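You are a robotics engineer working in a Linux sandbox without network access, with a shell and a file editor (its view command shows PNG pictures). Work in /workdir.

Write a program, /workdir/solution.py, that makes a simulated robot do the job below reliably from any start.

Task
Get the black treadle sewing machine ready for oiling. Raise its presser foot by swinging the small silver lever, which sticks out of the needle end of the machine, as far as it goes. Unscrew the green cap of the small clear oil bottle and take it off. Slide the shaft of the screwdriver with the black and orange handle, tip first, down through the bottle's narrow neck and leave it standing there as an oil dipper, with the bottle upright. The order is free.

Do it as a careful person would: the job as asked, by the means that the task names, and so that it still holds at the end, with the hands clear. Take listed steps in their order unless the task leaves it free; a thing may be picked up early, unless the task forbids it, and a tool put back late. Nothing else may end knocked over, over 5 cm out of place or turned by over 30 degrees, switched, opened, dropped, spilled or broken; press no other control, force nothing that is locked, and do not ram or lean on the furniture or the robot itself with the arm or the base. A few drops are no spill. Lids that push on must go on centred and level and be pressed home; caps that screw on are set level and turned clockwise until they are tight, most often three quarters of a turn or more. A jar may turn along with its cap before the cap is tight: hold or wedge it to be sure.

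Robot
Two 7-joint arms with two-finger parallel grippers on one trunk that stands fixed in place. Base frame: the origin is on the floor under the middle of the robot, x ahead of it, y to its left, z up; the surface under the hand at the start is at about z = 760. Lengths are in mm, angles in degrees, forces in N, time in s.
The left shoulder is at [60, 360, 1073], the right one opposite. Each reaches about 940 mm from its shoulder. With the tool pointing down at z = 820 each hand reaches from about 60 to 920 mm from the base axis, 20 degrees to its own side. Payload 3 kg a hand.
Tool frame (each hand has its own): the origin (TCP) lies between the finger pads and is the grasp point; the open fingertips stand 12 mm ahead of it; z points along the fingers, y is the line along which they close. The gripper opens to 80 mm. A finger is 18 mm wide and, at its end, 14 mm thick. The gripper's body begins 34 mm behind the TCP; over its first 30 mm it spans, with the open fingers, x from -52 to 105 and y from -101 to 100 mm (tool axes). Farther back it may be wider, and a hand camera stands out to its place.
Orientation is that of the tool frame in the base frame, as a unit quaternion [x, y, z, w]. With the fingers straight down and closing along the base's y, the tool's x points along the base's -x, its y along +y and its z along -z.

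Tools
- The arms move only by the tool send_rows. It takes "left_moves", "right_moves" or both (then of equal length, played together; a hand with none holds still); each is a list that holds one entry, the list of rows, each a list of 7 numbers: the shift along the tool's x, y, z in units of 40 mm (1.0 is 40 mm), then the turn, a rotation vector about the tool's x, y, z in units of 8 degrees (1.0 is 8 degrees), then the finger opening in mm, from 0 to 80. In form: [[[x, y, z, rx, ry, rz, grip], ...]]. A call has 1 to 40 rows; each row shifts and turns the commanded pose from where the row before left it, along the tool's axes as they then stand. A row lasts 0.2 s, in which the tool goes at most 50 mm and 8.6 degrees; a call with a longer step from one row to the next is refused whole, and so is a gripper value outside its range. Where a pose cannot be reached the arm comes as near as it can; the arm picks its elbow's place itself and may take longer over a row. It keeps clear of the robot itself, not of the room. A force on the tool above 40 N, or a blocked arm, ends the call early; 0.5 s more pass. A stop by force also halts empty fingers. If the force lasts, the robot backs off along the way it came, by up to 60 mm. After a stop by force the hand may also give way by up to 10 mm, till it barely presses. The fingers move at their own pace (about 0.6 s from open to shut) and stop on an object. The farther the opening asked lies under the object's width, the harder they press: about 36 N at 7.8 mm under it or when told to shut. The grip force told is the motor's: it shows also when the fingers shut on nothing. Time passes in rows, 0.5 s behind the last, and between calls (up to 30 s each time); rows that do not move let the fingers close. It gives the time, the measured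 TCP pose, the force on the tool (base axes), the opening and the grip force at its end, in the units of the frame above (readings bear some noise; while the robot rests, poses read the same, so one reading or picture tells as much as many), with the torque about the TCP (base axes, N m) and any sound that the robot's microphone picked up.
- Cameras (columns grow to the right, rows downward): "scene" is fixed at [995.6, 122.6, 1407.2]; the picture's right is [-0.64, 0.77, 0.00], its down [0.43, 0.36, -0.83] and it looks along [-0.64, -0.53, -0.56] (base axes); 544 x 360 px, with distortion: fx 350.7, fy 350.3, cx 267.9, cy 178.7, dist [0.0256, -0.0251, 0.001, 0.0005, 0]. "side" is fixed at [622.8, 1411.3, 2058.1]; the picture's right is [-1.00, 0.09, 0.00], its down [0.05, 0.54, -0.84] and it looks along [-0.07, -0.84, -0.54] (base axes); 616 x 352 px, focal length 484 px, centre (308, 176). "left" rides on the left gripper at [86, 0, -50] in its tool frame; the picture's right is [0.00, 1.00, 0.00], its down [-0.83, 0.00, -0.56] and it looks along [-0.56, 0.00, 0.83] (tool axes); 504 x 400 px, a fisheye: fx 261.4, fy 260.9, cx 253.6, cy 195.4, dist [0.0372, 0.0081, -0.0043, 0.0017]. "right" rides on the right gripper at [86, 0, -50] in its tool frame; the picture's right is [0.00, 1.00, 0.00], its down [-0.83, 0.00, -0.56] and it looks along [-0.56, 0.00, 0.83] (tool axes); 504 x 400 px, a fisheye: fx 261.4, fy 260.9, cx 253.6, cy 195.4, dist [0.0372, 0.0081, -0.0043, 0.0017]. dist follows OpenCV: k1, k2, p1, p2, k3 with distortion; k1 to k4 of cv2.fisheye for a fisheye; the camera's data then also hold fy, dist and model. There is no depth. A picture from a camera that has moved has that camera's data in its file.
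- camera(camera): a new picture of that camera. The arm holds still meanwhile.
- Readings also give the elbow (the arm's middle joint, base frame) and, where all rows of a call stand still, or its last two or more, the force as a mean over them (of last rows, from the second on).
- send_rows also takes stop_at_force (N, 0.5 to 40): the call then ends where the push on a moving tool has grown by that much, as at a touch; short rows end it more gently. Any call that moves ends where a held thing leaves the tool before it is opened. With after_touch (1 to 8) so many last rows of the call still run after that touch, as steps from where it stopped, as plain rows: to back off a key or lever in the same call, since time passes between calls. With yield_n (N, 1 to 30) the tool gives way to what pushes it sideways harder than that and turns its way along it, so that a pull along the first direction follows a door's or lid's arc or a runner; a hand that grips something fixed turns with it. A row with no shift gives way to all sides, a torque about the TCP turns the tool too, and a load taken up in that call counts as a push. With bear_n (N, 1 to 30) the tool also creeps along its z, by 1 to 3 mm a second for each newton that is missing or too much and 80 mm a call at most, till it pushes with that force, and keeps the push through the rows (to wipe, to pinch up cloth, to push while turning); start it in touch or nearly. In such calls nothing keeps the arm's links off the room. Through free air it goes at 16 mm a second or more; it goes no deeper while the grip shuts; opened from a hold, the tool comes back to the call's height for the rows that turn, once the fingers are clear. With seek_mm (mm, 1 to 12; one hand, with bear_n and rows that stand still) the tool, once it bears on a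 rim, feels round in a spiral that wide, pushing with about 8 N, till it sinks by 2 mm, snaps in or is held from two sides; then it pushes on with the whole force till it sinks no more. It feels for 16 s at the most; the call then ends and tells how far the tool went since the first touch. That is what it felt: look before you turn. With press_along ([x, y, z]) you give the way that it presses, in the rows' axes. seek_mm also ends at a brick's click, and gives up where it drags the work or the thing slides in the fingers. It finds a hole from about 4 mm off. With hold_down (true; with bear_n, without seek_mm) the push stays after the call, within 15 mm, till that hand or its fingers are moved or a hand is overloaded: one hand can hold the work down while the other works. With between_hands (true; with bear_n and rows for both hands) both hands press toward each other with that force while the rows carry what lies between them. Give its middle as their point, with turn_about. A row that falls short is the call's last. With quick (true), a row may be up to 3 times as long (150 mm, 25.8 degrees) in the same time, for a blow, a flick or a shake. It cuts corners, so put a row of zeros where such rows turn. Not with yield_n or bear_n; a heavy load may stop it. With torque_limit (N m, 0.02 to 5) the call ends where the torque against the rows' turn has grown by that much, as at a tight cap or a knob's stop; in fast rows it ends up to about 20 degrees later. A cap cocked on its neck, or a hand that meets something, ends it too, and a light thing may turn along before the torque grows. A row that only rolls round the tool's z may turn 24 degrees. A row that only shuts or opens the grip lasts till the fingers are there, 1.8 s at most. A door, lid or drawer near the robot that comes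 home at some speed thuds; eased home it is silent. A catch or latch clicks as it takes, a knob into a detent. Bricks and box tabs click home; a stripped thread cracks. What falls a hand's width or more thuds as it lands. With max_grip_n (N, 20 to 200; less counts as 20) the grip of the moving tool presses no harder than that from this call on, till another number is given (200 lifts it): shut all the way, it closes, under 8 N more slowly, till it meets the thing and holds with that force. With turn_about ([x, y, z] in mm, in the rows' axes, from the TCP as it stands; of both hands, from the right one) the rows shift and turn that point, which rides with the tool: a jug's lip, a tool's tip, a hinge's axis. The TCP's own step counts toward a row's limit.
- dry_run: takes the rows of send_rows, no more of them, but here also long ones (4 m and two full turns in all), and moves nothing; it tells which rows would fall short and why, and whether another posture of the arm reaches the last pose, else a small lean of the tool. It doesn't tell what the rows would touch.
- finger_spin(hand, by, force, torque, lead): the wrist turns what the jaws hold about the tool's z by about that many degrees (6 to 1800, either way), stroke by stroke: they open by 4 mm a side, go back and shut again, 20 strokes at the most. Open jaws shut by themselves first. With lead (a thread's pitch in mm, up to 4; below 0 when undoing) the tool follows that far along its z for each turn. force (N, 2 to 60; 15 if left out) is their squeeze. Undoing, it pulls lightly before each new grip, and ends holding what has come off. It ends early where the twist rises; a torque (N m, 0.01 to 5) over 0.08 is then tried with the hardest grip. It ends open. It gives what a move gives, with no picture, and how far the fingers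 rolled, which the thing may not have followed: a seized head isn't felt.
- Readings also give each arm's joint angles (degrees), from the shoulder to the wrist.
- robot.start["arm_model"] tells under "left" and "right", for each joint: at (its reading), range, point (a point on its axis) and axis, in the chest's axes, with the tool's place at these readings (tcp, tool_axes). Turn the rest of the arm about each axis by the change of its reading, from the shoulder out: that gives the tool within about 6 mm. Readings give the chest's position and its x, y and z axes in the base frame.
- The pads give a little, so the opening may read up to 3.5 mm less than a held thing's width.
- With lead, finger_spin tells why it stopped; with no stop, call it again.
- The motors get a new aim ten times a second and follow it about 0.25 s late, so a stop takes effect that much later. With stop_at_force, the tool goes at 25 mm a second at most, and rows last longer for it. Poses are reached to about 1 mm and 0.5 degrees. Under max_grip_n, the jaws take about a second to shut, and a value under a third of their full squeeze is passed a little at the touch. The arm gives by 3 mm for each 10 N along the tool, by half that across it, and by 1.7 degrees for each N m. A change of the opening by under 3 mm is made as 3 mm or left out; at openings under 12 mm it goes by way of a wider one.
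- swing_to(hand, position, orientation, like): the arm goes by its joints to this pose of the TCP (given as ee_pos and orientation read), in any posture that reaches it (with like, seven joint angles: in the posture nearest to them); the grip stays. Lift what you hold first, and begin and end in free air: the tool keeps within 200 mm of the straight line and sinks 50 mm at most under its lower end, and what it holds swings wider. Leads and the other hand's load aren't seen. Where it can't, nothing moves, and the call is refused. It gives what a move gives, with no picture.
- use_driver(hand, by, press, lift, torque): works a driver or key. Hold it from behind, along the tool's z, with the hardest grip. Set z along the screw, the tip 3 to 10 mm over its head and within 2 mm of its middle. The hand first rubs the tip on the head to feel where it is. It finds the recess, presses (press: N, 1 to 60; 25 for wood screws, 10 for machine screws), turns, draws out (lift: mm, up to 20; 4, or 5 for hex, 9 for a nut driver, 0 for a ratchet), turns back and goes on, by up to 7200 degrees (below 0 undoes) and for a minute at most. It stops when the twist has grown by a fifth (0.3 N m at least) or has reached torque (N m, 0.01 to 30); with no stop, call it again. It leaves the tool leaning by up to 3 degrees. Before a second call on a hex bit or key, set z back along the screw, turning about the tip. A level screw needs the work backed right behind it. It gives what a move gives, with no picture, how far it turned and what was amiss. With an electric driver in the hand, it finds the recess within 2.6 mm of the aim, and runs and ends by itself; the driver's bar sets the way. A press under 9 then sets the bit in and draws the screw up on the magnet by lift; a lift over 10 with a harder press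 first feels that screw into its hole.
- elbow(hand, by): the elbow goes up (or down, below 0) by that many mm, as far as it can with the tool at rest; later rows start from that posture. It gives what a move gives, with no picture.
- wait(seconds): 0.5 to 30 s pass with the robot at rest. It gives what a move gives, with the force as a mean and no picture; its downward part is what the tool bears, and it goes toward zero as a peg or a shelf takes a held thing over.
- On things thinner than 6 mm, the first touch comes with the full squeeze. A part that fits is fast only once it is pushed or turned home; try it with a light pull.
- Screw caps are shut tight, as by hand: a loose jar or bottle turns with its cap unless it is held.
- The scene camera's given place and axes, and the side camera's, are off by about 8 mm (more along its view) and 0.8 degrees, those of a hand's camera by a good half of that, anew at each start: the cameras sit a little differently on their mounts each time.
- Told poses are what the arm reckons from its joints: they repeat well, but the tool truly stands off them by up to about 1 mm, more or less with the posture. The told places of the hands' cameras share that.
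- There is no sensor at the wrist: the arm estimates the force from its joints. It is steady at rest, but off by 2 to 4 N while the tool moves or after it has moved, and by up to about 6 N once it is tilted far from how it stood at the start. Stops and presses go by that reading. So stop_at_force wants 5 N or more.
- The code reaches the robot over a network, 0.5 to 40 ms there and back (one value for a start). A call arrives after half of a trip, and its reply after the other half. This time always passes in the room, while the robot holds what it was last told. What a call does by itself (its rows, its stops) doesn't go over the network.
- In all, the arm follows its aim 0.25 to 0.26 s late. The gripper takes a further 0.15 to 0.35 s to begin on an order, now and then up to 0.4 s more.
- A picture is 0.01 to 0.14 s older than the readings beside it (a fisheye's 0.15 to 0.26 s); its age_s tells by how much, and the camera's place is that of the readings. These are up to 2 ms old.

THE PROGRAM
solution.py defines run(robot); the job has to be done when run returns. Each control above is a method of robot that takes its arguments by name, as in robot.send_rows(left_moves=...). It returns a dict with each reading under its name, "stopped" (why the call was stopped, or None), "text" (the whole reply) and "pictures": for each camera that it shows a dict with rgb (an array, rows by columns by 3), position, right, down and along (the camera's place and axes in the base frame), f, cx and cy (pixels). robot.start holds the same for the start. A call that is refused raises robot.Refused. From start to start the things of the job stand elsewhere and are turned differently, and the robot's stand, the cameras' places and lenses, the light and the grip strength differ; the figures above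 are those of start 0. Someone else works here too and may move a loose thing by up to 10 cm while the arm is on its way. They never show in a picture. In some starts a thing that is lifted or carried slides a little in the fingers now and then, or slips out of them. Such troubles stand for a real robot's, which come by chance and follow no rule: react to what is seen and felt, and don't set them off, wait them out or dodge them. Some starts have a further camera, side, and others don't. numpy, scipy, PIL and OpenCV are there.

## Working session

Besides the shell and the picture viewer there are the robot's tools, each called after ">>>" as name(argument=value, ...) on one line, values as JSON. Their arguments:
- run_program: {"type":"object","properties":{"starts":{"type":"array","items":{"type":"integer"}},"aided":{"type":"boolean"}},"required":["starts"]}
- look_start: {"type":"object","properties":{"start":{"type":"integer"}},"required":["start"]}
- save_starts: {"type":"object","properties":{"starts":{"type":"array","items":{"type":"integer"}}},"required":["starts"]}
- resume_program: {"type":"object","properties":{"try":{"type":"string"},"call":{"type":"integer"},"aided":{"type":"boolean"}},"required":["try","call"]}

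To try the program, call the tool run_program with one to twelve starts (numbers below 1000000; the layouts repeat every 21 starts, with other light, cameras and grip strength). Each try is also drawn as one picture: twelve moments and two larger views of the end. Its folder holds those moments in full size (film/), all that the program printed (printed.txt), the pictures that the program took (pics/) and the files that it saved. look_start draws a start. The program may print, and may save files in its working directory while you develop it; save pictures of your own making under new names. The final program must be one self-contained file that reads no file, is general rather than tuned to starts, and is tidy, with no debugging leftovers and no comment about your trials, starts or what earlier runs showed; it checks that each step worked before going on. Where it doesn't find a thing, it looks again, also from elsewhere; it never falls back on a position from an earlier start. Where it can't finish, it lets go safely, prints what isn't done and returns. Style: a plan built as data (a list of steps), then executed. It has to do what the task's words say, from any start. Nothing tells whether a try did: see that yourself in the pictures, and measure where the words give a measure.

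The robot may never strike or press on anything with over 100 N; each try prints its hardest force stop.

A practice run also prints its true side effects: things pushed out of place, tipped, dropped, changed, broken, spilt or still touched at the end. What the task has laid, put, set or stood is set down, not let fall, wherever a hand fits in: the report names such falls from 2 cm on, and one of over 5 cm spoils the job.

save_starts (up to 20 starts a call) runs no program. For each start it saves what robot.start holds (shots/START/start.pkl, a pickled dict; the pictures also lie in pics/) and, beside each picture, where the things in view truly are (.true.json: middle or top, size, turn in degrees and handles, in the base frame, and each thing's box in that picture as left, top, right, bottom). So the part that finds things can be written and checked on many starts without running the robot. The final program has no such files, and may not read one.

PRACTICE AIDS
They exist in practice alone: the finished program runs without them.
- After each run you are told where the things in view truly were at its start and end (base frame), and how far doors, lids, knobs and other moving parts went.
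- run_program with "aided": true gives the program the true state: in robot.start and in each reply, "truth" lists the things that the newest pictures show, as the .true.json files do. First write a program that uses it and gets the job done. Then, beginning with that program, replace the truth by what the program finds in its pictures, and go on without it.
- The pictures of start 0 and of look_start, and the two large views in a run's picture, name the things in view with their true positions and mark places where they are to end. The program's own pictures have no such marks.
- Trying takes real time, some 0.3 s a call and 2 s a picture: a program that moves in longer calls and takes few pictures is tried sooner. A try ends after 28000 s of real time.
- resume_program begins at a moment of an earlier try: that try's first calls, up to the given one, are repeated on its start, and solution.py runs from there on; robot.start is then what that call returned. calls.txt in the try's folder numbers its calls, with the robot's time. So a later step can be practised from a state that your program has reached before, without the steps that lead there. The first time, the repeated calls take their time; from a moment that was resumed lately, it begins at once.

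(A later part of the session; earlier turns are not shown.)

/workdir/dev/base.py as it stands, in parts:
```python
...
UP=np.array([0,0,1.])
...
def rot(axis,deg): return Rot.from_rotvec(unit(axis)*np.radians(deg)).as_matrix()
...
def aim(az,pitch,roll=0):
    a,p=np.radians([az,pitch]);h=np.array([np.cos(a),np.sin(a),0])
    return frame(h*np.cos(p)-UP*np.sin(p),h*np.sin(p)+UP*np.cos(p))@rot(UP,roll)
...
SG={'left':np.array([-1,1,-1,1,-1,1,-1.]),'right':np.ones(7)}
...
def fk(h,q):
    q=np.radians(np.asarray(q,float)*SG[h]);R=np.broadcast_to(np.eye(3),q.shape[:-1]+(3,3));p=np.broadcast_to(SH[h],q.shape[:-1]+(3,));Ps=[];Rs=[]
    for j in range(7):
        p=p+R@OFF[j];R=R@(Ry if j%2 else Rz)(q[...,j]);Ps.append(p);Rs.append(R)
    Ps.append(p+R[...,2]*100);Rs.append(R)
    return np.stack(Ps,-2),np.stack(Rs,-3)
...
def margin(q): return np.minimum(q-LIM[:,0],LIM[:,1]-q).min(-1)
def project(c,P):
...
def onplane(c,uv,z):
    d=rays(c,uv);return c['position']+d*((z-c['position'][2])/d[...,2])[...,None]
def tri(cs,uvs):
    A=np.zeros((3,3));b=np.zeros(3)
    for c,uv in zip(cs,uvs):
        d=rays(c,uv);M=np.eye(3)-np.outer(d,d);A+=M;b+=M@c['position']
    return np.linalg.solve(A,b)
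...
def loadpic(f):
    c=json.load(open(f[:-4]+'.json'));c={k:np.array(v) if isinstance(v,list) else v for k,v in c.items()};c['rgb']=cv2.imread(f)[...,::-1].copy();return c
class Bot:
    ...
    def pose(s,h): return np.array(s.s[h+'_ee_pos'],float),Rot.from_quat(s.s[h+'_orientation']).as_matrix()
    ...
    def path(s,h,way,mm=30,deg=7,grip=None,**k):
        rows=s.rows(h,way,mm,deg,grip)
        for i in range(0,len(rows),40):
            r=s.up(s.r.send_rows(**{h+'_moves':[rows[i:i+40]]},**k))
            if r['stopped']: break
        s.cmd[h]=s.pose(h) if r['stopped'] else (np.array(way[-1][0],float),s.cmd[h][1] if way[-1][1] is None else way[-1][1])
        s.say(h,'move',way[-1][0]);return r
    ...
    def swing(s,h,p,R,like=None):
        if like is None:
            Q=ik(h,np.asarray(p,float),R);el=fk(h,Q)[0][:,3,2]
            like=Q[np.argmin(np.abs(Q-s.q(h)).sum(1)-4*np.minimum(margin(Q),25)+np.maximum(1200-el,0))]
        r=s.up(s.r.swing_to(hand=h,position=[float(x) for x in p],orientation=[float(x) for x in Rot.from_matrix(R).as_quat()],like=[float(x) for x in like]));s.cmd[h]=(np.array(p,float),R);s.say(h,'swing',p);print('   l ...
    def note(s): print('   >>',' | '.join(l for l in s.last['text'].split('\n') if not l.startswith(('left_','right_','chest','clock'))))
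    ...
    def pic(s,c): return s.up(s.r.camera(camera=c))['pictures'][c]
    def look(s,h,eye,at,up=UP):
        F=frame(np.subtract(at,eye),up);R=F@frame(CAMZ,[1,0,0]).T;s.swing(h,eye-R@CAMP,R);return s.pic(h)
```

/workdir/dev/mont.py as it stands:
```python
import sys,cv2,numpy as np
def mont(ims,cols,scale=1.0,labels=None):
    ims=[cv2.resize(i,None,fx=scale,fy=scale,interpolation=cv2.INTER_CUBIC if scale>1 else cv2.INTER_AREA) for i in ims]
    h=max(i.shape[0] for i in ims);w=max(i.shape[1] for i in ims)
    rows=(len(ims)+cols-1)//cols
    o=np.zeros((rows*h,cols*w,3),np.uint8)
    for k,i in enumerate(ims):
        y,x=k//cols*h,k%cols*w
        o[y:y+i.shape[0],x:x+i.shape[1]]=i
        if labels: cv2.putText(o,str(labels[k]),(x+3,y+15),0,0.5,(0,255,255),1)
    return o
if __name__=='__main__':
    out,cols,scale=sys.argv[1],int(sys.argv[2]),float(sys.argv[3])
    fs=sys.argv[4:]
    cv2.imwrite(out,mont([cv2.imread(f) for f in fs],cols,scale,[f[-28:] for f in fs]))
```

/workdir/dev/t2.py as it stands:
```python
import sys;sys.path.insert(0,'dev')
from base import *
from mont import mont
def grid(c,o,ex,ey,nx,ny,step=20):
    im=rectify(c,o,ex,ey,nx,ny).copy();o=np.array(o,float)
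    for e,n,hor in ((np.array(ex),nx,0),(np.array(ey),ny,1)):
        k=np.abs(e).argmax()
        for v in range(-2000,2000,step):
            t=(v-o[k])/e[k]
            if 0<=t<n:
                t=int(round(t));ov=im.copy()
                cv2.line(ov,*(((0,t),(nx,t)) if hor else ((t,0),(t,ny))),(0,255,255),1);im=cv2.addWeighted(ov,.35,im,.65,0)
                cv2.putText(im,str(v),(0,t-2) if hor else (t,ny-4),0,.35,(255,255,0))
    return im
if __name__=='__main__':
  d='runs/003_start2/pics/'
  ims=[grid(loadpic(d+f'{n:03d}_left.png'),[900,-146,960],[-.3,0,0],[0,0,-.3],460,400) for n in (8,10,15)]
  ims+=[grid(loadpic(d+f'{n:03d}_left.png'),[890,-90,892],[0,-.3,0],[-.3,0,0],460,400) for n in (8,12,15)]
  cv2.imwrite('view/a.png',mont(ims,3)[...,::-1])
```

```bash
cd /workdir; cp runs/008_start2/ctl.pkl dev/ 2>/dev/null || ls runs/008_start2; cat > dev/t4.py <<'E'
import sys;sys.path.insert(0,'dev')
from base import *
log,sw=pickle.load(open('dev/ctl.pkl','rb'))
for h,q0,l,q,t in sw: print(h[0],l.round(),'err',np.abs(q-l).max().round(),'span',np.abs(q-q0).max().round(),'t',round(t,1))
def jac(h,q):
    P,R=fk(h,q);A=np.stack([R[j][:,1 if j%2 else 2]*SG[h][j] for j in range(7)])
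    return P[-1],R[-1],np.vstack([np.cross(A,P[-1]-P[:7]).T/300,A.T])
def sim(h,q,p1,R1):
    p0,R0,_=jac(h,q);rv=Rot.from_matrix(R0.T@R1).as_rotvec();q=q.copy()
    for t in np.linspace(0,1,21)[1:].tolist()+[1,1]:
        p,R,J=jac(h,q);e=np.r_[(p0+(p1-p0)*t-p)/300,Rot.from_matrix(R0@Rot.from_rotvec(rv*t).as_matrix()@R.T).as_rotvec()]
        q+=np.degrees(np.linalg.pinv(J)@e)
    return q
for h,q0,p1,R1,q,(p,R),mm in log[::2]:
    qs=sim(h,q0,p1,R1);print(h[0],mm,q.round(),'moved',np.abs(q-q0).max().round(),'miss',np.linalg.norm(p-p1).round(1),'pred err',np.abs(q-qs).max().round(1),'mg',margin(q).round())
E
python3 dev/t4.py
```

```text
l [-56. -53.  59. 146. -18.  36. -13.] err 1.0 span 72.0 t 2.8
l [ -31.   49.  104.  102.  -77.  125. -137.] err 1.0 span 120.0 t 3.9
l [-45. -36.  60. 128. 128.  42.  75.] err 4.0 span 202.0 t 5.9
l [-60. -40.  59. 136.  19.   4. 107.] err 0.0 span 135.0 t 3.9
l [ -65.  -42.   55.  120.   64.   58. -141.] err 4.0 span 238.0 t 6.3
l [  68.  -21.  -32.  119.  -13.   78. -129.] err 2.0 span 137.0 t 4.6
l [-78.  26. 111. 122. -31.  16. -85.] err 3.0 span 144.0 t 4.9
l [ -68.  -56.   46.  125.   45.   95. -161.] err 6.0 span 85.0 t 3.9
l [ -53.  -50.   65.  139.  -22.   24. -193.] err 0.0 span 94.0 t 3.0
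l [-42.  57. 124.  91. -69. 129. -57.] err 13.0 span 117.0 t 3.5
l [ 64. -33. -14. 146. -61.  41. -13.] err 3.0 span 164.0 t 5.5
l [  73.   11.  -41.   78.   -0.   91. -197.] err 4.0 span 158.0 t 4.5
l [  18.  -49.   22.  153.  -57.   43. -181.] err 2.0 span 115.0 t 4.0
l [ 19.  -8.  -8. 116. -15.  64.  59.] err 4.0 span 237.0 t 6.3
r [ -22.   44.   92.   69.  -47.  100. -169.] err 3.0 span 161.0 t 4.5
r [-57. -77.  62. 135.  31.  62.  43.] err 10.0 span 223.0 t 5.9
r [ -48.   70.  121.  144. -101.  152. -141.] err 1.0 span 156.0 t 6.3
r [   5.  -11.   45.  112.  -32.   85. -165.] err 0.0 span 99.0 t 3.2
r [  88.  -74.  -50.  125.  -53.  107. -165.] err 2.0 span 92.0 t 3.5
r [  74.  -71.  -66.  157.  -60.   10. -181.] err 1.0 span 124.0 t 3.6
r [  61.  -37.  -42.  136.  -24.   22. -181.] err 0.0 span 55.0 t 2.1
r [ 84. -42. -65. 109. -38.  66.  91.] err 5.0 span 261.0 t 6.8
r [ -28.  -59.   30.  146. -123.  -21.  -33.] err 1.0 span 174.0 t 6.1
r [ -64.  -60.   72.  115.   14.   47. -129.] err 5.0 span 172.0 t 4.7
r [ -51.   82.  121.  135. -137.  160.  -81.] err 12.0 span 142.0 t 4.8
r [-87.  18. 131. 110. -15.  73. -85.] err 6.0 span 146.0 t 4.2
r [ -24.  -38.   24.  140. -150.  -19. -197.] err 1.0 span 136.0 t 3.9
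r [-66. -50.  64. 108.  48.  96.  15.] err 3.0 span 212.0 t 6.2
l 30 [-53. -56.  52. 151. -18.  34. -17.] moved 7.0 miss 0.5 pred err 0.3 mg 23.0
l 8 [-47. -59.  50. 151. -17.  40. -18.] moved 3.0 miss 0.5 pred err 0.2 mg 23.0
l 8 [ -39.   51.  125.  110.  -60.  130. -116.] moved 21.0 miss 0.6 pred err 0.1 mg 39.0
l 8 [-41. -30.  56. 128. 124.  46.  68.] moved 7.0 miss 0.9 pred err 0.5 mg 40.0
l 8 [-40. -21.  56. 135. 154.  70.  60.] moved 26.0 miss 0.5 pred err 0.5 mg 10.0
l 30 [-52. -54.  52. 136.  30.  18. 100.] moved 5.0 miss 0.4 pred err 0.4 mg 19.0
l 8 [ -50.  -49.   36.  139.   73.   52. -154.] moved 19.0 miss 1.0 pred err 0.2 mg 35.0
l 8 [ -70.  -58.   71.  129.   54.   40. -116.] moved 51.0 miss 0.5 pred err 0.6 mg 40.0
l 30 [  69.  -14.  -40.  112.    6.   87. -149.] moved 10.0 miss 0.7 pred err 0.4 mg 60.0
l 30 [-92.  26. 121. 137. -42.   5. -73.] moved 15.0 miss 0.4 pred err 1.2 mg 37.0
l 30 [-93.  33. 121. 136. -43.  12. -76.] moved 2.0 miss 0.8 pred err 0.2 mg 38.0
l 30 [ -76.  -56.   31.  131.   28.  106. -139.] moved 38.0 miss 1.2 pred err 0.3 mg 43.0
l 30 [ -59.  -58.   72.  134.  -26.   35. -181.] moved 12.0 miss 0.8 pred err 4.4 mg 28.0
l 30 [ -68.  -55.   78.  120.  -17.   60. -179.] moved 15.0 miss 0.8 pred err 0.4 mg 30.0
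l 30 [-68.  54. 142. 114. -46. 124. -48.] moved 7.0 miss 0.9 pred err 0.2 mg 22.0
l 30 [ 79. -33. -42. 152. -40.   7. -28.] moved 33.0 miss 1.3 pred err 1.3 mg 22.0
l 30 [113. -32. -60. 143. -28. -14. -38.] moved 26.0 miss 0.3 pred err 0.5 mg 19.0
l 8 [  64.   27.  -38.   56.   -0.  113. -204.] moved 24.0 miss 0.9 pred err 25.4 mg 5.0
l 30 [  17.  -39.   20.  142.  -59.   44. -183.] moved 11.0 miss 0.3 pred err 0.4 mg 26.0
l 8 [  27.  -53.   28.  155.  -49.   54. -178.] moved 6.0 miss 0.7 pred err 0.5 mg 19.0
l 30 [ 16.  29.  -2.  56. -11. 123.  79.] moved 18.0 miss 0.9 pred err 0.4 mg 40.0
r 30 [  -3.   47.   79.   52.  -50.  101. -172.] moved 19.0 miss 0.8 pred err 0.9 mg 37.0
r 30 [ -16.   45.   84.   65.  -47.   97. -172.] moved 8.0 miss 0.6 pred err 0.8 mg 37.0
r 8 [-29. -59.  54. 154.  60.  20.  40.] moved 38.0 miss 0.3 pred err 0.4 mg 20.0
r 30 [ -60.   61.  119.  161. -125.  142. -136.] moved 25.0 miss 0.4 pred err 0.1 mg 13.0
r 30 [ -55.   56.  111.  160. -130.  150. -116.] moved 9.0 miss 0.7 pred err 1.0 mg 14.0
r 30 [   3.   -1.   43.  107.  -39.   82. -164.] moved 18.0 miss 0.4 pred err 0.4 mg 45.0
r 30 [  99.  -67.  -61.  113.  -52.  101. -171.] moved 14.0 miss 0.4 pred err 0.3 mg 32.0
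r 30 [ 137.  -55.  -91.   70.  -38.  134. -175.] moved 25.0 miss 0.5 pred err 0.4 mg 27.0
r 30 [  77.  -58.  -67.  168.  -22.  -33. -209.] moved 44.0 miss 2.6 pred err 34.3 mg 0.0
r 8 [  52.  -51.  -36.  146.  -27.   27. -181.] moved 14.0 miss 0.4 pred err 0.4 mg 28.0
r 8 [  59.  -27.  -40.  146.  -28.    4. -172.] moved 12.0 miss 1.0 pred err 0.7 mg 28.0
r 8 [116. -60. -82.  81. -24.  71.  52.] moved 28.0 miss 0.6 pred err 1.0 mg 39.0
r 30 [  32.  -42.  -23.  143. -141.  -16.  -81.] moved 60.0 miss 0.7 pred err 14.9 mg 18.0
r 8 [   4.  -33.   10.  129. -164.  -33.  -60.] moved 0.0 miss 2.6 pred err 23.6 mg 0.0
r 30 [ -34.  -71.   60.  130.   10.   61. -123.] moved 9.0 miss 1.4 pred err 0.2 mg 28.0
r 30 [ -63.   72.  116.  137. -141.  139.  -54.] moved 19.0 miss 0.3 pred err 3.7 mg 23.0
r 8 [-146.   16.  147.  140. -164.   55.   48.] moved 69.0 miss 6.3 pred err 58.1 mg 0.0
r 8 [ -38.   29.   83.   86.    2.  102. -136.] moved 13.0 miss 0.7 pred err 0.2 mg 70.0
r 30 [ -43.  -25.   41.  121. -151.  -22. -195.] moved 19.0 miss 0.6 pred err 1.2 mg 11.0
r 30 [ -34.  -30.   31.  124. -152.  -26. -195.] moved 8.0 miss 1.2 pred err 0.6 mg 7.0
r 30 [-19. -55.  60. 149. 116.  16. -97.] moved 98.0 miss 0.6 pred err 1.1 mg 25.0
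```

```bash
cd /workdir; cat > dev/x1.py <<'E'
def run(robot):
    b=Bot(robot);b.say=lambda *a:None
    b.look('left',np.array([450,250,1300.]),np.array([1000,-100,1100.]))
    b.look('left',np.array([450,350,1300.]),np.array([900,1000,1200.]))
    b.look('left',np.array([350,500,1300.]),np.array([200,1500,1300.]))
    b.look('right',np.array([450,-350,1300.]),np.array([800,-900,1100.]))
    b.look('right',np.array([520,-300,1150.]),np.array([800,-350,800.]))
    b.swing('right',np.array([500,-250,1150.]),aim(0,90))
    b.look('left',np.array([520,250,1250.]),np.array([500,-250,1250.]))
    b.look('left',np.array([600,150,1150.]),np.array([100,-150,1100.]))
    b.swing('right',np.array([500,-250,1150.]),aim(90,90));b.pic('left')
    b.look('left',np.array([520,250,1250.]),np.array([500,-250,1250.]))
    b.pic('side');b.pic('scene')
    for k,t in b.truth.items(): print(k,t.get('centre'),t.get('size'),t.get('yaw'))
E
cat dev/base.py dev/x1.py | sed "s/;print('   like',np.round(like))//" > solution.py
```

```text
(no output)
```

>>> run_program(starts=[2], aided=true)

```text
start 2: the program ran to its end; ended at 41 s after 21 calls; force stops 0; side effects: none; picture: runs/009_start2/film.png
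truly, at the start (base frame, mm): treadle machine foot lever middle [815.0, -148.0, 885.0], turned to 0.0 degrees (shut 0.0, open 50.0); hair oil bottle middle [666.0, -186.0, 835.0], turned 40.0 degrees; cross screwdriver middle [726.0, 14.0, 775.0], turned 89.0 degrees; thread cop middle [654.0, -446.0, 921.0], turned -90.0 degrees; thread cop middle [609.0, -468.0, 921.0], turned -90.0 degrees; hair oil cap middle [666.0, -186.0, 908.0], turned 40.0 degrees; thread cop middle [650.0, -496.0, 921.0], turned -90.0 degrees; thread cop middle [610.0, -463.0, 876.0], turned -90.0 degrees; thread cop middle [658.0, -448.0, 876.0], turned -90.0 degrees; tall plastic jar middle [638.0, -470.0, 887.0], turned -90.0 degrees; thread cop middle [646.0, -498.0, 876.0], turned -90.0 degrees; thread cop middle [611.0, -459.0, 831.0], turned -90.0 degrees; thread cop middle [661.0, -452.0, 831.0], turned -90.0 degrees; thread cop middle [642.0, -498.0, 831.0], turned -90.0 degrees; treadle machine hand wheel middle [845.0, -501.0, 919.0], turned to 0.0 degrees (shut 0.0, open 360.0); treadle machine needle bar middle [830.0, -185.0, 881.0], slid to 0.0 (shut 0.0, open 28.0)
truly, at the end (base frame, mm): treadle machine foot lever middle [815.0, -148.0, 885.0], turned to 0.0 degrees (shut 0.0, open 50.0); hair oil bottle middle [666.0, -186.0, 835.0], turned 40.0 degrees; cross screwdriver middle [726.0, 14.0, 775.0], turned 89.0 degrees; hair oil cap middle [666.0, -186.0, 908.0], turned 40.0 degrees; thread cop middle [609.0, -468.0, 921.0], turned -90.0 degrees; thread cop middle [654.0, -446.0, 921.0], turned -90.0 degrees; thread cop middle [610.0, -463.0, 876.0], turned -90.0 degrees; thread cop middle [650.0, -496.0, 921.0], turned -90.0 degrees; thread cop middle [658.0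, -448.0, 876.0], turned -90.0 degrees; tall plastic jar middle [638.0, -470.0, 887.0], turned -90.0 degrees; thread cop middle [646.0, -498.0, 876.0], turned -90.0 degrees; thread cop middle [611.0, -459.0, 831.0], turned -90.0 degrees; thread cop middle [661.0, -452.0, 831.0], turned -90.0 degrees; thread cop middle [642.0, -498.0, 831.0], turned -90.0 degrees; treadle machine needle bar middle [830.0, -185.0, 881.0], slid to 0.0 (shut 0.0, open 28.0); thread cop middle [613.0, -455.0, 786.0], turned -90.0 degrees
truly, parts that move: treadle machine foot lever turns from 0 (shut) to 50 (open) degrees: 0 at the start, 0 to 0 on the way, 0 at the end; treadle machine hand wheel turns from 0 (shut) to 360 (open) degrees: 0 at the start, 0 to 0 on the way, 0 at the end; treadle machine needle bar slides from 0 (shut) to 28 (open) mm: 0 at the start, 0 to 0 on the way, 0 at the end
treadle machine foot lever [815.0, -148.0, 885.0] None None
hair oil bottle [666.0, -186.0, 835.0] [52.0, 50.0, 150.0] 40.0
cross screwdriver [726.0, 14.0, 775.0] [204.0, 34.0, 31.0] 89.0
thread cop [613.0, -455.0, 786.0] [42.0, 42.0, 45.0] -90.0
hair oil cap [666.0, -186.0, 908.0] [34.0, 34.0, 13.0] 40.0
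tall plastic jar [638.0, -470.0, 887.0] [132.0, 126.0, 255.0] -90.0
treadle machine hand wheel [845.0, -501.0, 919.0] None None
treadle machine needle bar [830.0, -185.0, 881.0] None None
yellow leggings [614.0, 870.0, 1415.0] None None
red sash [625.0, 266.0, 727.0] None None
```

```bash
cd /workdir; ls runs/009_start2/pics/*.png | xargs -n1 basename | tr '\n' ' '; python3 dev/mont.py view/a.png 4 0.8 $(ls runs/009_start2/pics/*.png | sed -n '5,16p'); python3 - <<'E'
import json,glob,numpy as np
T={}
for s in range(40):
    th={}
    for f in glob.glob(f'shots/{s}/pics/*.true.json'):
        for t in json.load(open(f))['things']: th[t['name']]=t
    L=th['treadle machine foot lever'];a=np.array(L['axis']);a/=np.linalg.norm(a);ey=-a;ex=np.cross(ey,[0,0,1]);M=np.array([ex,ey,[0,0,1]])
    can=lambda p:(M@(np.array(p)-L['pivot'])+[860,-152,874]).round()
    yaw=np.degrees(np.arctan2(ex[1],ex[0]))
    for k,t in th.items():
        if k not in T: T[k]=1;print(k,can(t['centre']),t.get('size'),t.get('foot_top_z'))
    if s<21: print(s,'robot',can([0,0,0])[:2],-yaw.round(),'bottle',can(th['hair oil bottle']['centre'])[:2],'drv',can(th['cross screwdriver']['centre'])[:2],(th['cross screwdriver']['yaw']-yaw).round())
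E
```

```text
000_left.png 000_right.png 000_scene.png 000_side.png 002_left.png 005_left.png 007_left.png 009_right.png 012_right.png 016_left.png 018_left.png 021_left.png 023_left.png 024_side.png 025_scene.png treadle machine foot lever [ 815. -148.  885.] None None
hair oil bottle [ 670. -196.  835.] [52.0, 50.0, 150.0] [760.0, 910.0]
cross screwdriver [747.  32. 775.] [204.0, 34.0, 31.0] [760.0, 791.0]
thread cop [ 642. -498.  831.] [42.0, 42.0, 45.0] [809.0, 854.0]
hair oil cap [ 670. -196.  908.] [34.0, 34.0, 13.0] [901.0, 915.0]
tall plastic jar [ 638. -470.  887.] [132.0, 126.0, 255.0] [760.0, 1015.0]
treadle machine hand wheel [ 846. -501.  919.] None None
treadle machine stitch dial [ 803. -426.  839.] None None
0 robot [  50. -250.] 45.0 bottle [ 670. -196.] drv [747.  32.] 124.0
tied bundle [835. 217. 798.] [147.0, 272.0, 77.0] [760.0, 837.0]
1 robot [ 50. 300.] -45.0 bottle [692. -95.] drv [716.  25.] -208.0
treadle machine needle bar [ 830. -185.  881.] None None
2 robot [0. 0.] -0.0 bottle [ 666. -186.] drv [726.  14.] 89.0
3 robot [0. 0.] -0.0 bottle [694. -85.] drv [634.  27.] -156.0
4 robot [  50. -350.] 45.0 bottle [ 692. -281.] drv [650.  -3.] -41.0
shoulder bag [1034. -142. 1279.] [331.0, 131.0, 521.0] [1017.0, 1541.0]
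5 robot [ 50. 300.] -45.0 bottle [ 607. -186.] drv [640. -47.] -7.0
6 robot [  0. 100.] -0.0 bottle [ 682. -316.] drv [731. -13.] -149.0
7 robot [0. 0.] -0.0 bottle [ 633. -295.] drv [670.  39.] 41.0
8 robot [0. 0.] -0.0 bottle [ 612. -285.] drv [650. -29.] 109.0
red sash [625. 266. 727.] None None
9 robot [ -1. 300.] -45.0 bottle [ 608. -173.] drv [773. -48.] 125.0
10 robot [0. 0.] -0.0 bottle [ 689. -144.] drv [647.  19.] -114.0
11 robot [0. 0.] -0.0 bottle [ 637. -327.] drv [640. -31.] 68.0
12 robot [  50. -350.] 45.0 bottle [ 669. -241.] drv [759. -41.] 118.0
13 robot [0. 0.] -0.0 bottle [653. -80.] drv [774. -29.] 91.0
14 robot [0. 0.] -0.0 bottle [ 596. -302.] drv [715.  55.] 2.0
15 robot [  50. -250.] -0.0 bottle [ 632. -306.] drv [729.  60.] 12.0
16 robot [0. 0.] -0.0 bottle [ 655. -216.] drv [727. -55.] 134.0
17 robot [  50. -350.] -0.0 bottle [ 695. -176.] drv [737. -27.] 25.0
18 robot [0. 0.] -0.0 bottle [ 700. -252.] drv [730. -60.] -33.0
19 robot [0. 0.] -0.0 bottle [673. -13.] drv [600.   0.] -90.0
20 robot [   0. -400.] -0.0 bottle [ 615. -211.] drv [706.   1.] 141.0
```

View /workdir/view/a.png

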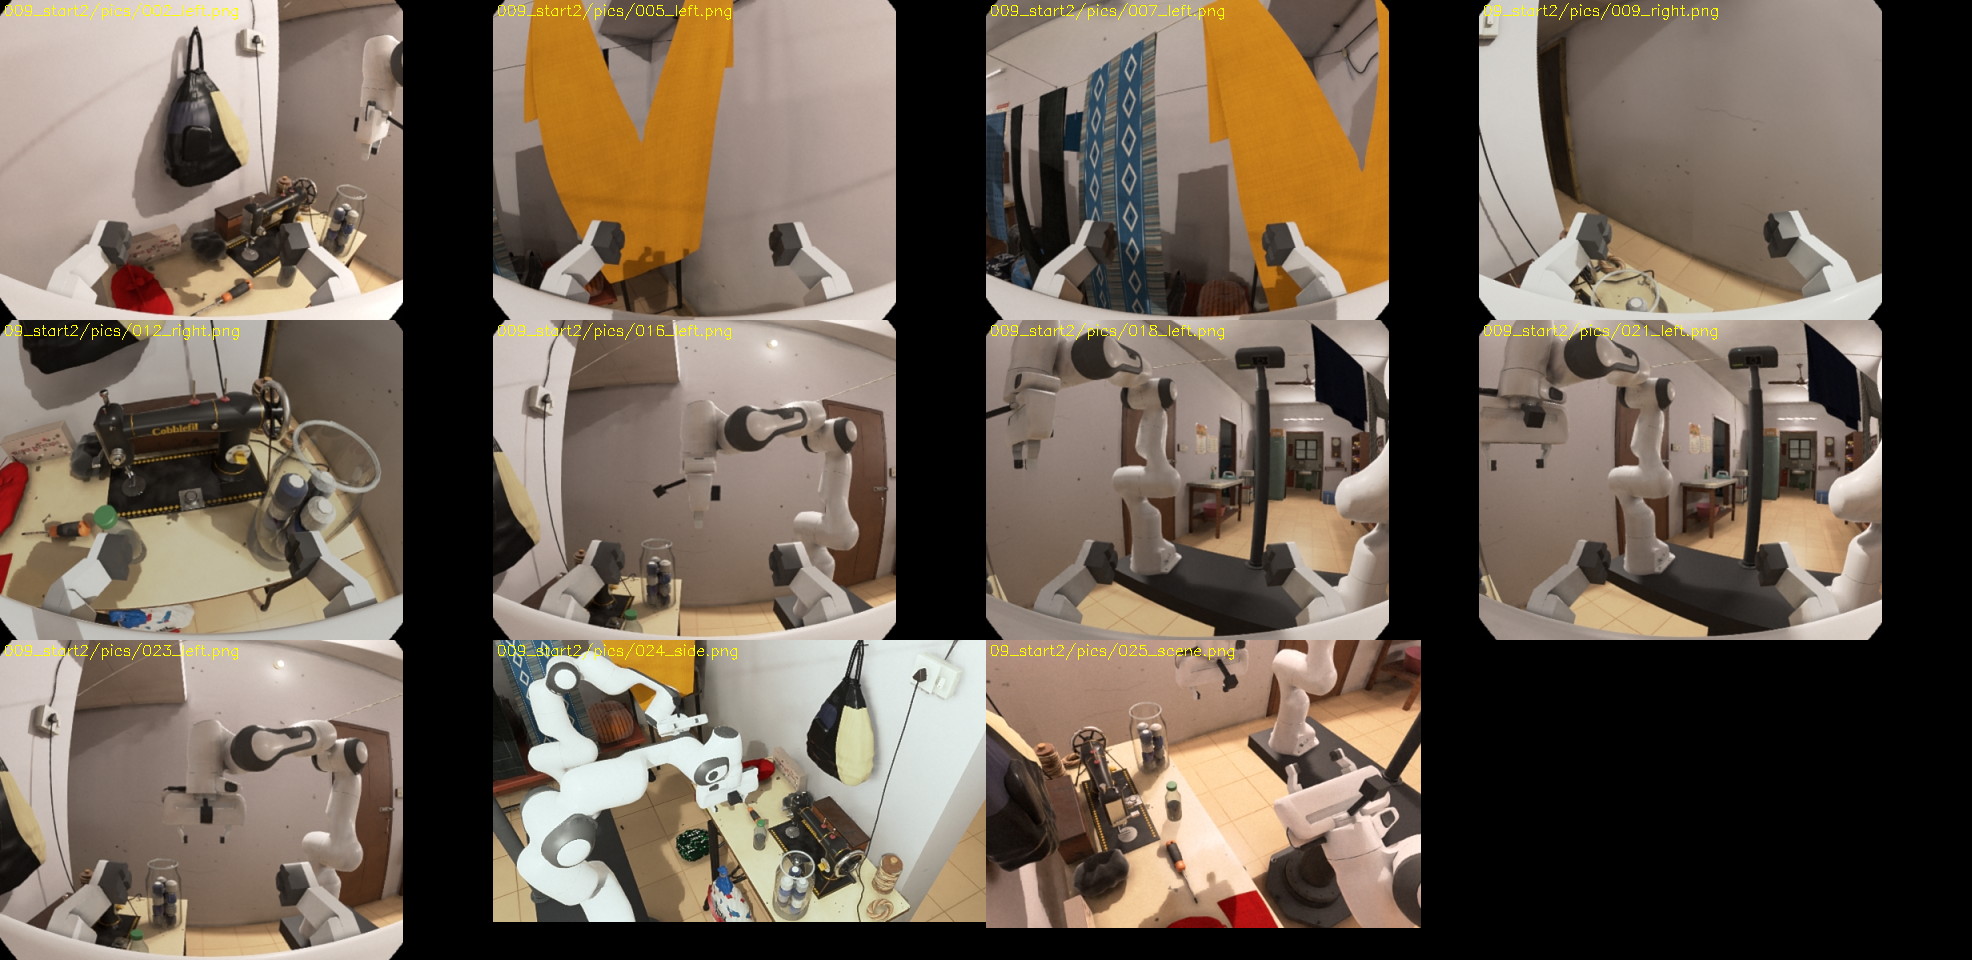

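```bash
cd /workdir; cat > dev/t5.py <<'E'
import sys;sys.path.insert(0,'dev')
from t2 import *
d='runs/009_start2/pics/'
a=grid(loadpic(d+'016_left.png'),[660,-250,1500],[-.7,0,0],[0,0,-.7],460,560)
b=grid(loadpic(d+'023_left.png'),[660,-250,1500],[-.7,0,0],[0,0,-.7],460,560)
c=grid(loadpic(d+'018_left.png'),[60,-600,1800],[0,2,0],[0,0,-2],460,560,100)
cv2.imwrite('view/a.png',np.hstack([a,b,c])[...,::-1])
E
python3 dev/t5.py
```

```text
(no output)
```

View /workdir/view/a.png

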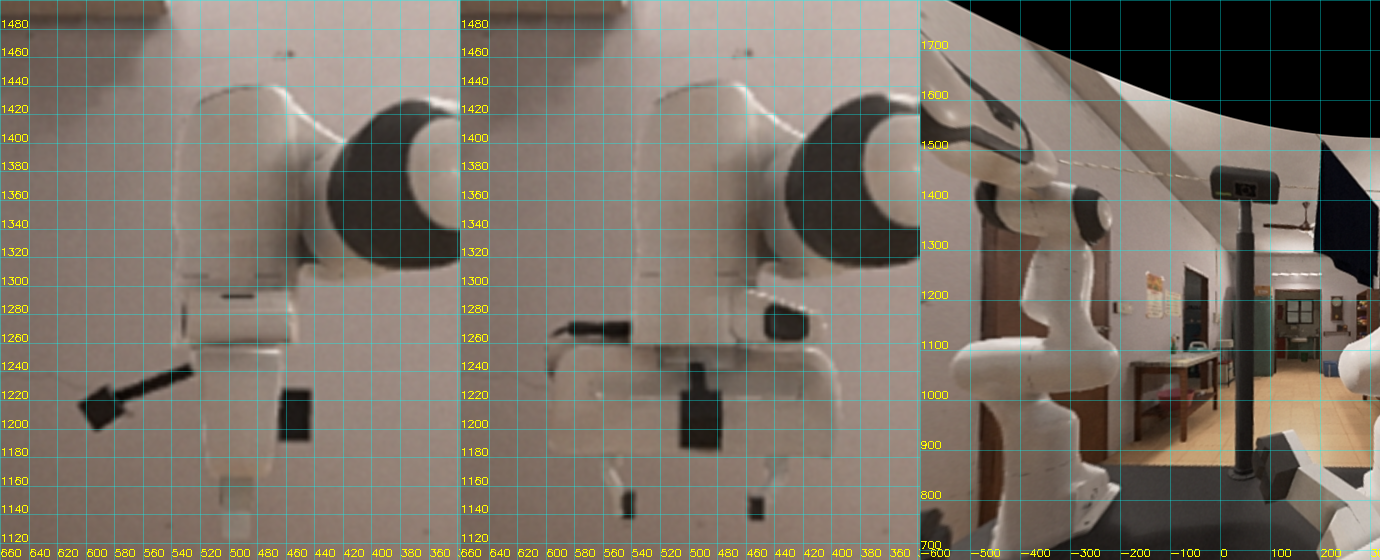

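```bash
cd /workdir; cat > dev/t6.py <<'E'
import sys;sys.path.insert(0,'dev')
from t2 import *
d='runs/009_start2/pics/'
c=loadpic(d+'009_right.png');print('side wall',onplane(c,[[130,258],[230,305],[330,335]],0))
c=loadpic(d+'018_left.png');s=loadpic('shots/0/pics/000_side.png')
M=rot(UP,45);s['position']=M@s['position']+[50,-250,0]
for k in ('right','down','along'): s[k]=M@s[k]
print('dark cloth top corner',tri([c,s],[[411,7],[462,81]]),'bottom',tri([c,s],[[414,93],[445,198]]))
print('pole foot',onplane(c,[[338,305]],740),'platform',onplane(c,[[160,290],[180,315],[330,375],[420,300]],740))
a=grid(loadpic(d+'005_left.png'),[0,870,1900],[2.5,0,0],[0,0,-2.5],440,480,100)
b=grid(loadpic(d+'012_right.png'),[835,-100,1060],[0,-1,0],[0,0,-1],480,320,40)
e=grid(loadpic('runs/003_start2/pics/010_left.png'),[940,-186,1060],[-.7,0,0],[0,0,-.7],300,440,20)
cv2.imwrite('view/a.png',mont([a,b,e],3)[...,::-1])
E
python3 dev/t6.py
```

```text
side wall [[ 2614.3 -1463.8     0. ]
 [ 1395.6 -1520.1     0. ]
 [  659.1 -1600.3     0. ]]
dark cloth top corner [-137.8  233.3 1662.1] bottom [-130.9  209.3 1366.7]
pole foot [[-160.     9.6  740. ]] platform [[  60.2 -558.9  740. ]
 [ 136.9 -376.1  740. ]
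 [ 160.1   73.9  740. ]
 [-281.2  275.   740. ]]
```

View /workdir/view/a.png

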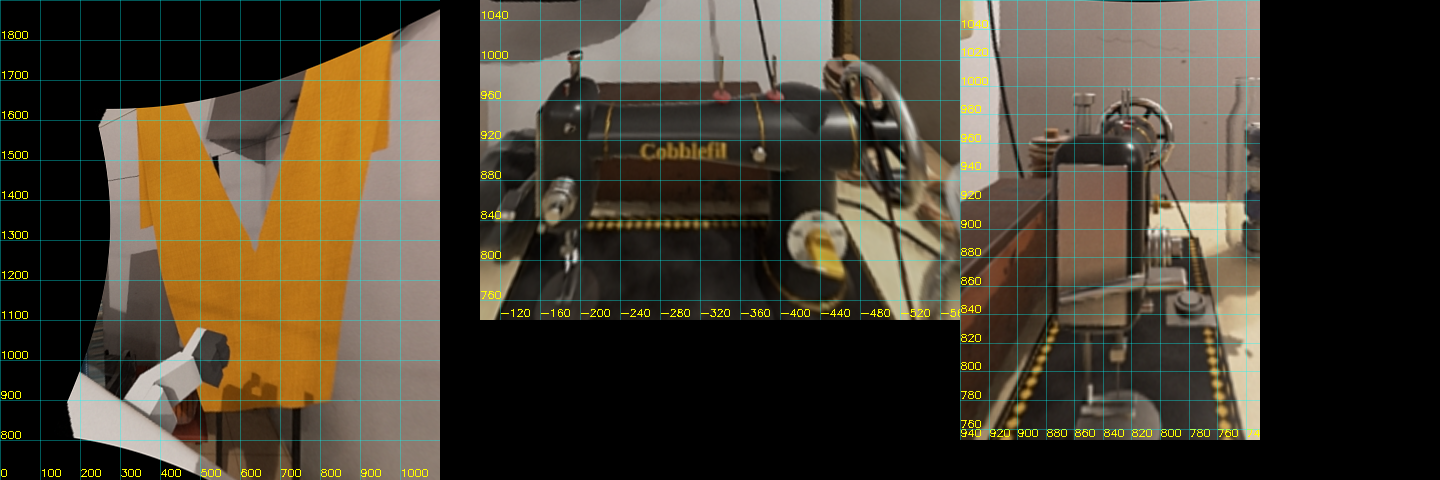

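```bash
cd /workdir; mkdir -p src; cat > src/10_head.py <<'E'
"""Gets the treadle sewing machine ready for oiling.

The job is a list of steps (PLAN, at the end of the file), each with an action and a test that
tells whether it is done. Things are found in the pictures of the hand cameras, and every motion
is tried on a model of the arms and the work place before it is sent.

Lengths are in mm, angles in degrees, forces in N. A pose is a pair (position, rotation matrix).
"""
from collections import namedtuple
from itertools import product

import cv2
import numpy as np
from scipy import ndimage
from scipy.optimize import least_squares
from scipy.spatial.transform import Rotation


class Setback(Exception):
    """A step did not go as planned and has to be tried again."""


# ---------------------------------------------------------------------------------------------
# Geometry
# ---------------------------------------------------------------------------------------------

X, Y, UP = np.eye(3)
TABLE = 760.0


def norm(v):
    return np.linalg.norm(v, axis=-1)


def unit(v):
    v = np.asarray(v, float)
    return v / (norm(v)[..., None] + 1e-12)


def turn(axis, angle):
    return Rotation.from_rotvec(unit(axis) * angle, degrees=True).as_matrix()


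def heading(angle):
    a = np.radians(angle)
    return np.stack([np.cos(a), np.sin(a), np.zeros_like(a)], -1)


def bearing(v):
    return float(np.degrees(np.arctan2(v[1], v[0])))


def at_height(point, z):
    return np.array([point[0], point[1], z], float)


def axes(z, x):
    """The rotation whose z axis is z and whose x axis lies nearest to x."""
    z = unit(z)
    x = unit(x - z * (x @ z))
    return np.column_stack([x, np.cross(z, x), z])


def aim(azimuth, pitch, roll=0.0):
    """Fingers along the azimuth and down by the pitch; at roll 0 the camera is on top."""
    return turn(UP, azimuth) @ turn(Y, pitch) @ axes(X, UP) @ turn(UP, roll)


def twist(first, second):
    """The rotation vector that leads from the first rotation to the second, in the first's axes."""
    return Rotation.from_matrix(np.swapaxes(first, -1, -2) @ second).as_rotvec(degrees=True)


def subdivide(ways, mm, degrees):
    """Positions and rotations in short steps along ways that have equally many poses."""
    p = np.array([[pose[0] for pose in way] for way in ways], float)
    r = np.array([[pose[1] for pose in way] for way in ways], float)
    points, rotations = [p[:, 0]], [r[:, 0]]
    for k in range(p.shape[1] - 1):
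        shift, roll = p[:, k + 1] - p[:, k], twist(r[:, k], r[:, k + 1])
        count = int(np.ceil(max(norm(shift).max() / mm, norm(roll).max() / degrees, 1e-6)))
        for share in np.arange(1, count + 1) / count:
            points.append(p[:, k] + shift * share)
            rotations.append(r[:, k] @ Rotation.from_rotvec(roll * share, degrees=True).as_matrix())
    return np.stack(points, 1), np.stack(rotations, 1)
E
cat > src/20_arm.py <<'E'


# ---------------------------------------------------------------------------------------------
# The arms: kinematics and a body made of balls
# ---------------------------------------------------------------------------------------------

# From joint to joint with all angles at zero; the joints turn about z and y by turns.
LINKS = np.array([[0, 0, 0], [0, 0, 0], [0, 0, 316], [82.5, 0, 0], [-82.5, 0, 384], [0, 0, 0],
                  [-88, 0, 107], [0, 0, 100]], float)
# link, x, y, z, radius
ARM_BALLS = np.array([
    [1, 0, 0, 140, 62], [2, 0, 0, -90, 62], [2, 40, 20, -35, 60], [2, 82, 55, 0, 58],
    [3, 0, -55, 0, 58], [3, -45, -20, 35, 60], [3, -82, 0, 75, 60],
    [4, 0, 0, -250, 60], [4, 0, 20, -200, 55], [4, 0, 60, -155, 45], [4, 0, 80, -105, 42],
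    [4, 0, 85, -55, 46], [4, 0, 80, 0, 55], [4, 0, 25, 0, 57],
    [5, 0, 0, 0, 56], [5, -45, 0, -15, 50], [5, -88, 0, -38, 48], [5, -88, 0, 5, 46],
    [5, -88, 0, 45, 46]], float)
# x, y, z, radius in the tool's frame: palm, back of the hand, wrist, camera, box opposite it
HAND_BALLS = np.array(
    [[0, y, -56, 23] for y in (-80, -48, -16, 16, 48, 80)]
    + [[0, y, -45, 14] for y in (-90, 90)] + [[0, y, -78, 32] for y in (-72, -36, 0, 36, 72)]
    + [[0, 0, -125, 46], [0, 65, -122, 28], [0, -65, -122, 28]]
    + [[93, 0, -62, 22], [58, 0, -80, 13], [-39, 0, -52, 16], [-39, 0, -68, 16]], float)
FINGERTIP = 12.0
OPEN = 80.0
LENS = np.array([86.0, 0.0, -50.0])
LENS_AXES = axes(np.array([-0.5625, 0.0, 0.8268]), X)
NO_LOAD = np.zeros((0, 4))


def finger_balls(opening):
    return np.array([[0, side * (opening / 2 + y), z, r] for side in (-1, 1)
                     for y, z, r in ((7, 2, 11), (13, -14, 12), (15, -28, 13))], float)


def about_y(a):
    c, s, o = np.cos(a), np.sin(a), np.zeros_like(a)
    return np.stack([c, o, s, o, o + 1, o, -s, o, c], -1).reshape(a.shape + (3, 3))


def about_z(a):
    c, s, o = np.cos(a), np.sin(a), np.zeros_like(a)
    return np.stack([c, -s, o, s, c, o, o, o, o + 1], -1).reshape(a.shape + (3, 3))


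class Kinematics:
    """One arm's model. Postures q are arrays of shape (n, 7)."""

    def __init__(self, name, start):
        model = start["arm_model"][name]
        self.name = name
        self.limits = np.array(model["range"], float)
        self.shoulder = np.array(start["chest position"], float) + model["point"][0]
        self.sign = np.where(np.arange(7) % 2, 1.0, np.sign(model["axis"][0][2]))

    def links(self, q):
        """Origins and axes of the seven links and of the tool."""
        a = np.radians(q * self.sign)
        p, r = np.tile(self.shoulder, (len(q), 1)), np.tile(np.eye(3), (len(q), 1, 1))
        origins, frames = [], []
        for j, link in enumerate(LINKS):
            p = p + r @ link
            if j < 7:
                r = r @ (about_y if j % 2 else about_z)(a[:, j])
            origins.append(p)
            frames.append(r)
        return np.stack(origins, 1), np.stack(frames, 1)

    def tool(self, q):
        origins, frames = self.links(q)
        return origins[:, 7], frames[:, 7]

    def leeway(self, q):
        """How far the joints are from their limits and the elbow from being stretched."""
        return np.minimum(np.minimum(q - self.limits[:, 0], self.limits[:, 1] - q).min(1),
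                          q[:, 3] - 27)

    def postures(self, p, r, step=7.0):
        """All postures that reach a pose, for a comb of angles of the last joint."""
        q7 = np.arange(*self.limits[6], step)
        r6 = r @ about_z(-np.radians(q7 * self.sign[6]))
        wrist = p - r @ LINKS[7] - r6 @ LINKS[6] - self.shoulder
        upper, fore = LINKS[2] + LINKS[3], LINKS[4]
        found = []
        with np.errstate(invalid="ignore"):
            bend = (norm(wrist) ** 2 - upper @ upper - fore @ fore) / (2 * norm(upper) * norm(fore))
            q4 = np.arccos(bend) + np.arctan2(upper[0], upper[2]) - np.arctan2(fore[0], fore[2])
            v = about_y(-q4) @ upper + fore
            w = np.einsum("nji,nj->ni", r6, wrist)
            first = np.arcsin(-w[:, 1] / v[:, 0])
            for q5, s in product((first, np.pi - first), (1, -1)):
                q6 = np.arctan2(v[:, 0] * np.cos(q5), v[:, 2]) - np.arctan2(w[:, 0], w[:, 2])
                m = r6 @ about_y(-q6) @ about_z(-q5) @ about_y(-q4)
                q = np.column_stack([np.arctan2(s * m[:, 1, 2], s * m[:, 0, 2]),
                                     s * np.arccos(np.clip(m[:, 2, 2], -1, 1)),
                                     np.arctan2(s * m[:, 2, 1], -s * m[:, 2, 0]), q4, q5, q6])
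                found.append(np.column_stack([(np.degrees(q) * self.sign[:6] + 180) % 360 - 180, q7]))
            q = np.concatenate(found)
            return q[self.leeway(q) > 0]

    def follow(self, q, p, r):
        """The postures after a short move of the tool to p and r, with the least joint motion."""
        for _ in range(2):
            origins, frames = self.links(q)
            spin = np.stack([frames[:, j, :, 1 if j % 2 else 2] * self.sign[j] for j in range(7)], 1)
            jacobian = np.concatenate([np.cross(spin, origins[:, 7:] - origins[:, :7]) / 300, spin], 2)
            error = np.concatenate([(p - origins[:, 7]) / 300,
                                    np.cross(frames[:, 7], r, axis=1).sum(2) / 2], 1)
            gram = jacobian.transpose(0, 2, 1) @ jacobian + 1e-5 * np.eye(6)
            q = q + np.degrees(jacobian @ np.linalg.solve(gram, error[..., None]))[..., 0]
        return q

    def balls(self, q):
        """Centres of the arm's balls, and the tool's pose."""
        origins, frames = self.links(q)
        link = ARM_BALLS[:, 0].astype(int)
        centres = origins[:, link] + np.einsum("nbij,bj->nbi", frames[:, link], ARM_BALLS[:, 1:4])
        return centres, origins[:, 7], frames[:, 7]


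def carried(balls, p, r):
    """Centres of balls that ride with the tool."""
    return p[:, None] + balls[:, :3] @ r.transpose(0, 2, 1)


def ball_gap(first, first_radii, second, second_radii):
    """The least gap between two sets of balls, for each posture."""
    squared = ((first ** 2).sum(-1)[:, :, None] + (second ** 2).sum(-1)[:, None]
               - 2 * first @ second.transpose(0, 2, 1))
    return (np.sqrt(np.maximum(squared, 0)) - first_radii[:, None] - second_radii).min((1, 2))
E
cat > dev/t7.py <<'E'
import sys;sys.path.insert(0,'dev')
from base import project,loadpic,pickle
from mont import mont
exec(open('src/10_head.py').read());exec(open('src/20_arm.py').read())
def draw(im,c,st,k=2):
    for h in ('left','right'):
        K=Kinematics(h,S0);q=np.array([st[h+'_joint angles']]);C,p,r=K.balls(q);HB=np.vstack([HAND_BALLS,finger_balls(80)])
        for P,rad in list(zip(C[0],ARM_BALLS[:,4]))+list(zip(carried(HB,p,r)[0],HB[:,3])):
            if (P-c['position'])@c['along']<50: continue
            u=project(c,P);e=project(c,P+c['right']*rad);cv2.circle(im,tuple((u*k).astype(int)),int(norm(u-e)*k),(255,0,0) if h=='left' else (0,200,0),1)
S0=pickle.load(open('shots/0/start.pkl','rb'));ims=[]
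for s in (0,3,9):
    st=pickle.load(open(f'shots/{s}/start.pkl','rb'));c=st['pictures']['side'];im=c['rgb'].copy();draw(im,c,st,1);ims.append(im)
c=loadpic('runs/006_start2/pics/025_scene.png');im=c['rgb'].copy();draw(im,c,{'left_joint angles':[67,64,-29,81,-159,41,12.],'right_joint angles':[-19,30,39,108,-25,51,-148.]},1);ims.append(im)
cv2.imwrite('view/a.png',mont(ims,2,1.25)[...,::-1])
K=Kinematics('left',S0);q=np.array([S0['left_joint angles']]);p,r=K.tool(q);print(p,np.abs(K.tool(K.postures(p[0],r[0]))[0]-p).max(),K.tool(K.follow(q,p+20,r@turn(X,10)))[0]-p)
E
python3 dev/t7.py
```

```text
[[ 476.8  -90.  1137.5]] 4.547473508864641e-13 [[20. 20. 20.]]
```

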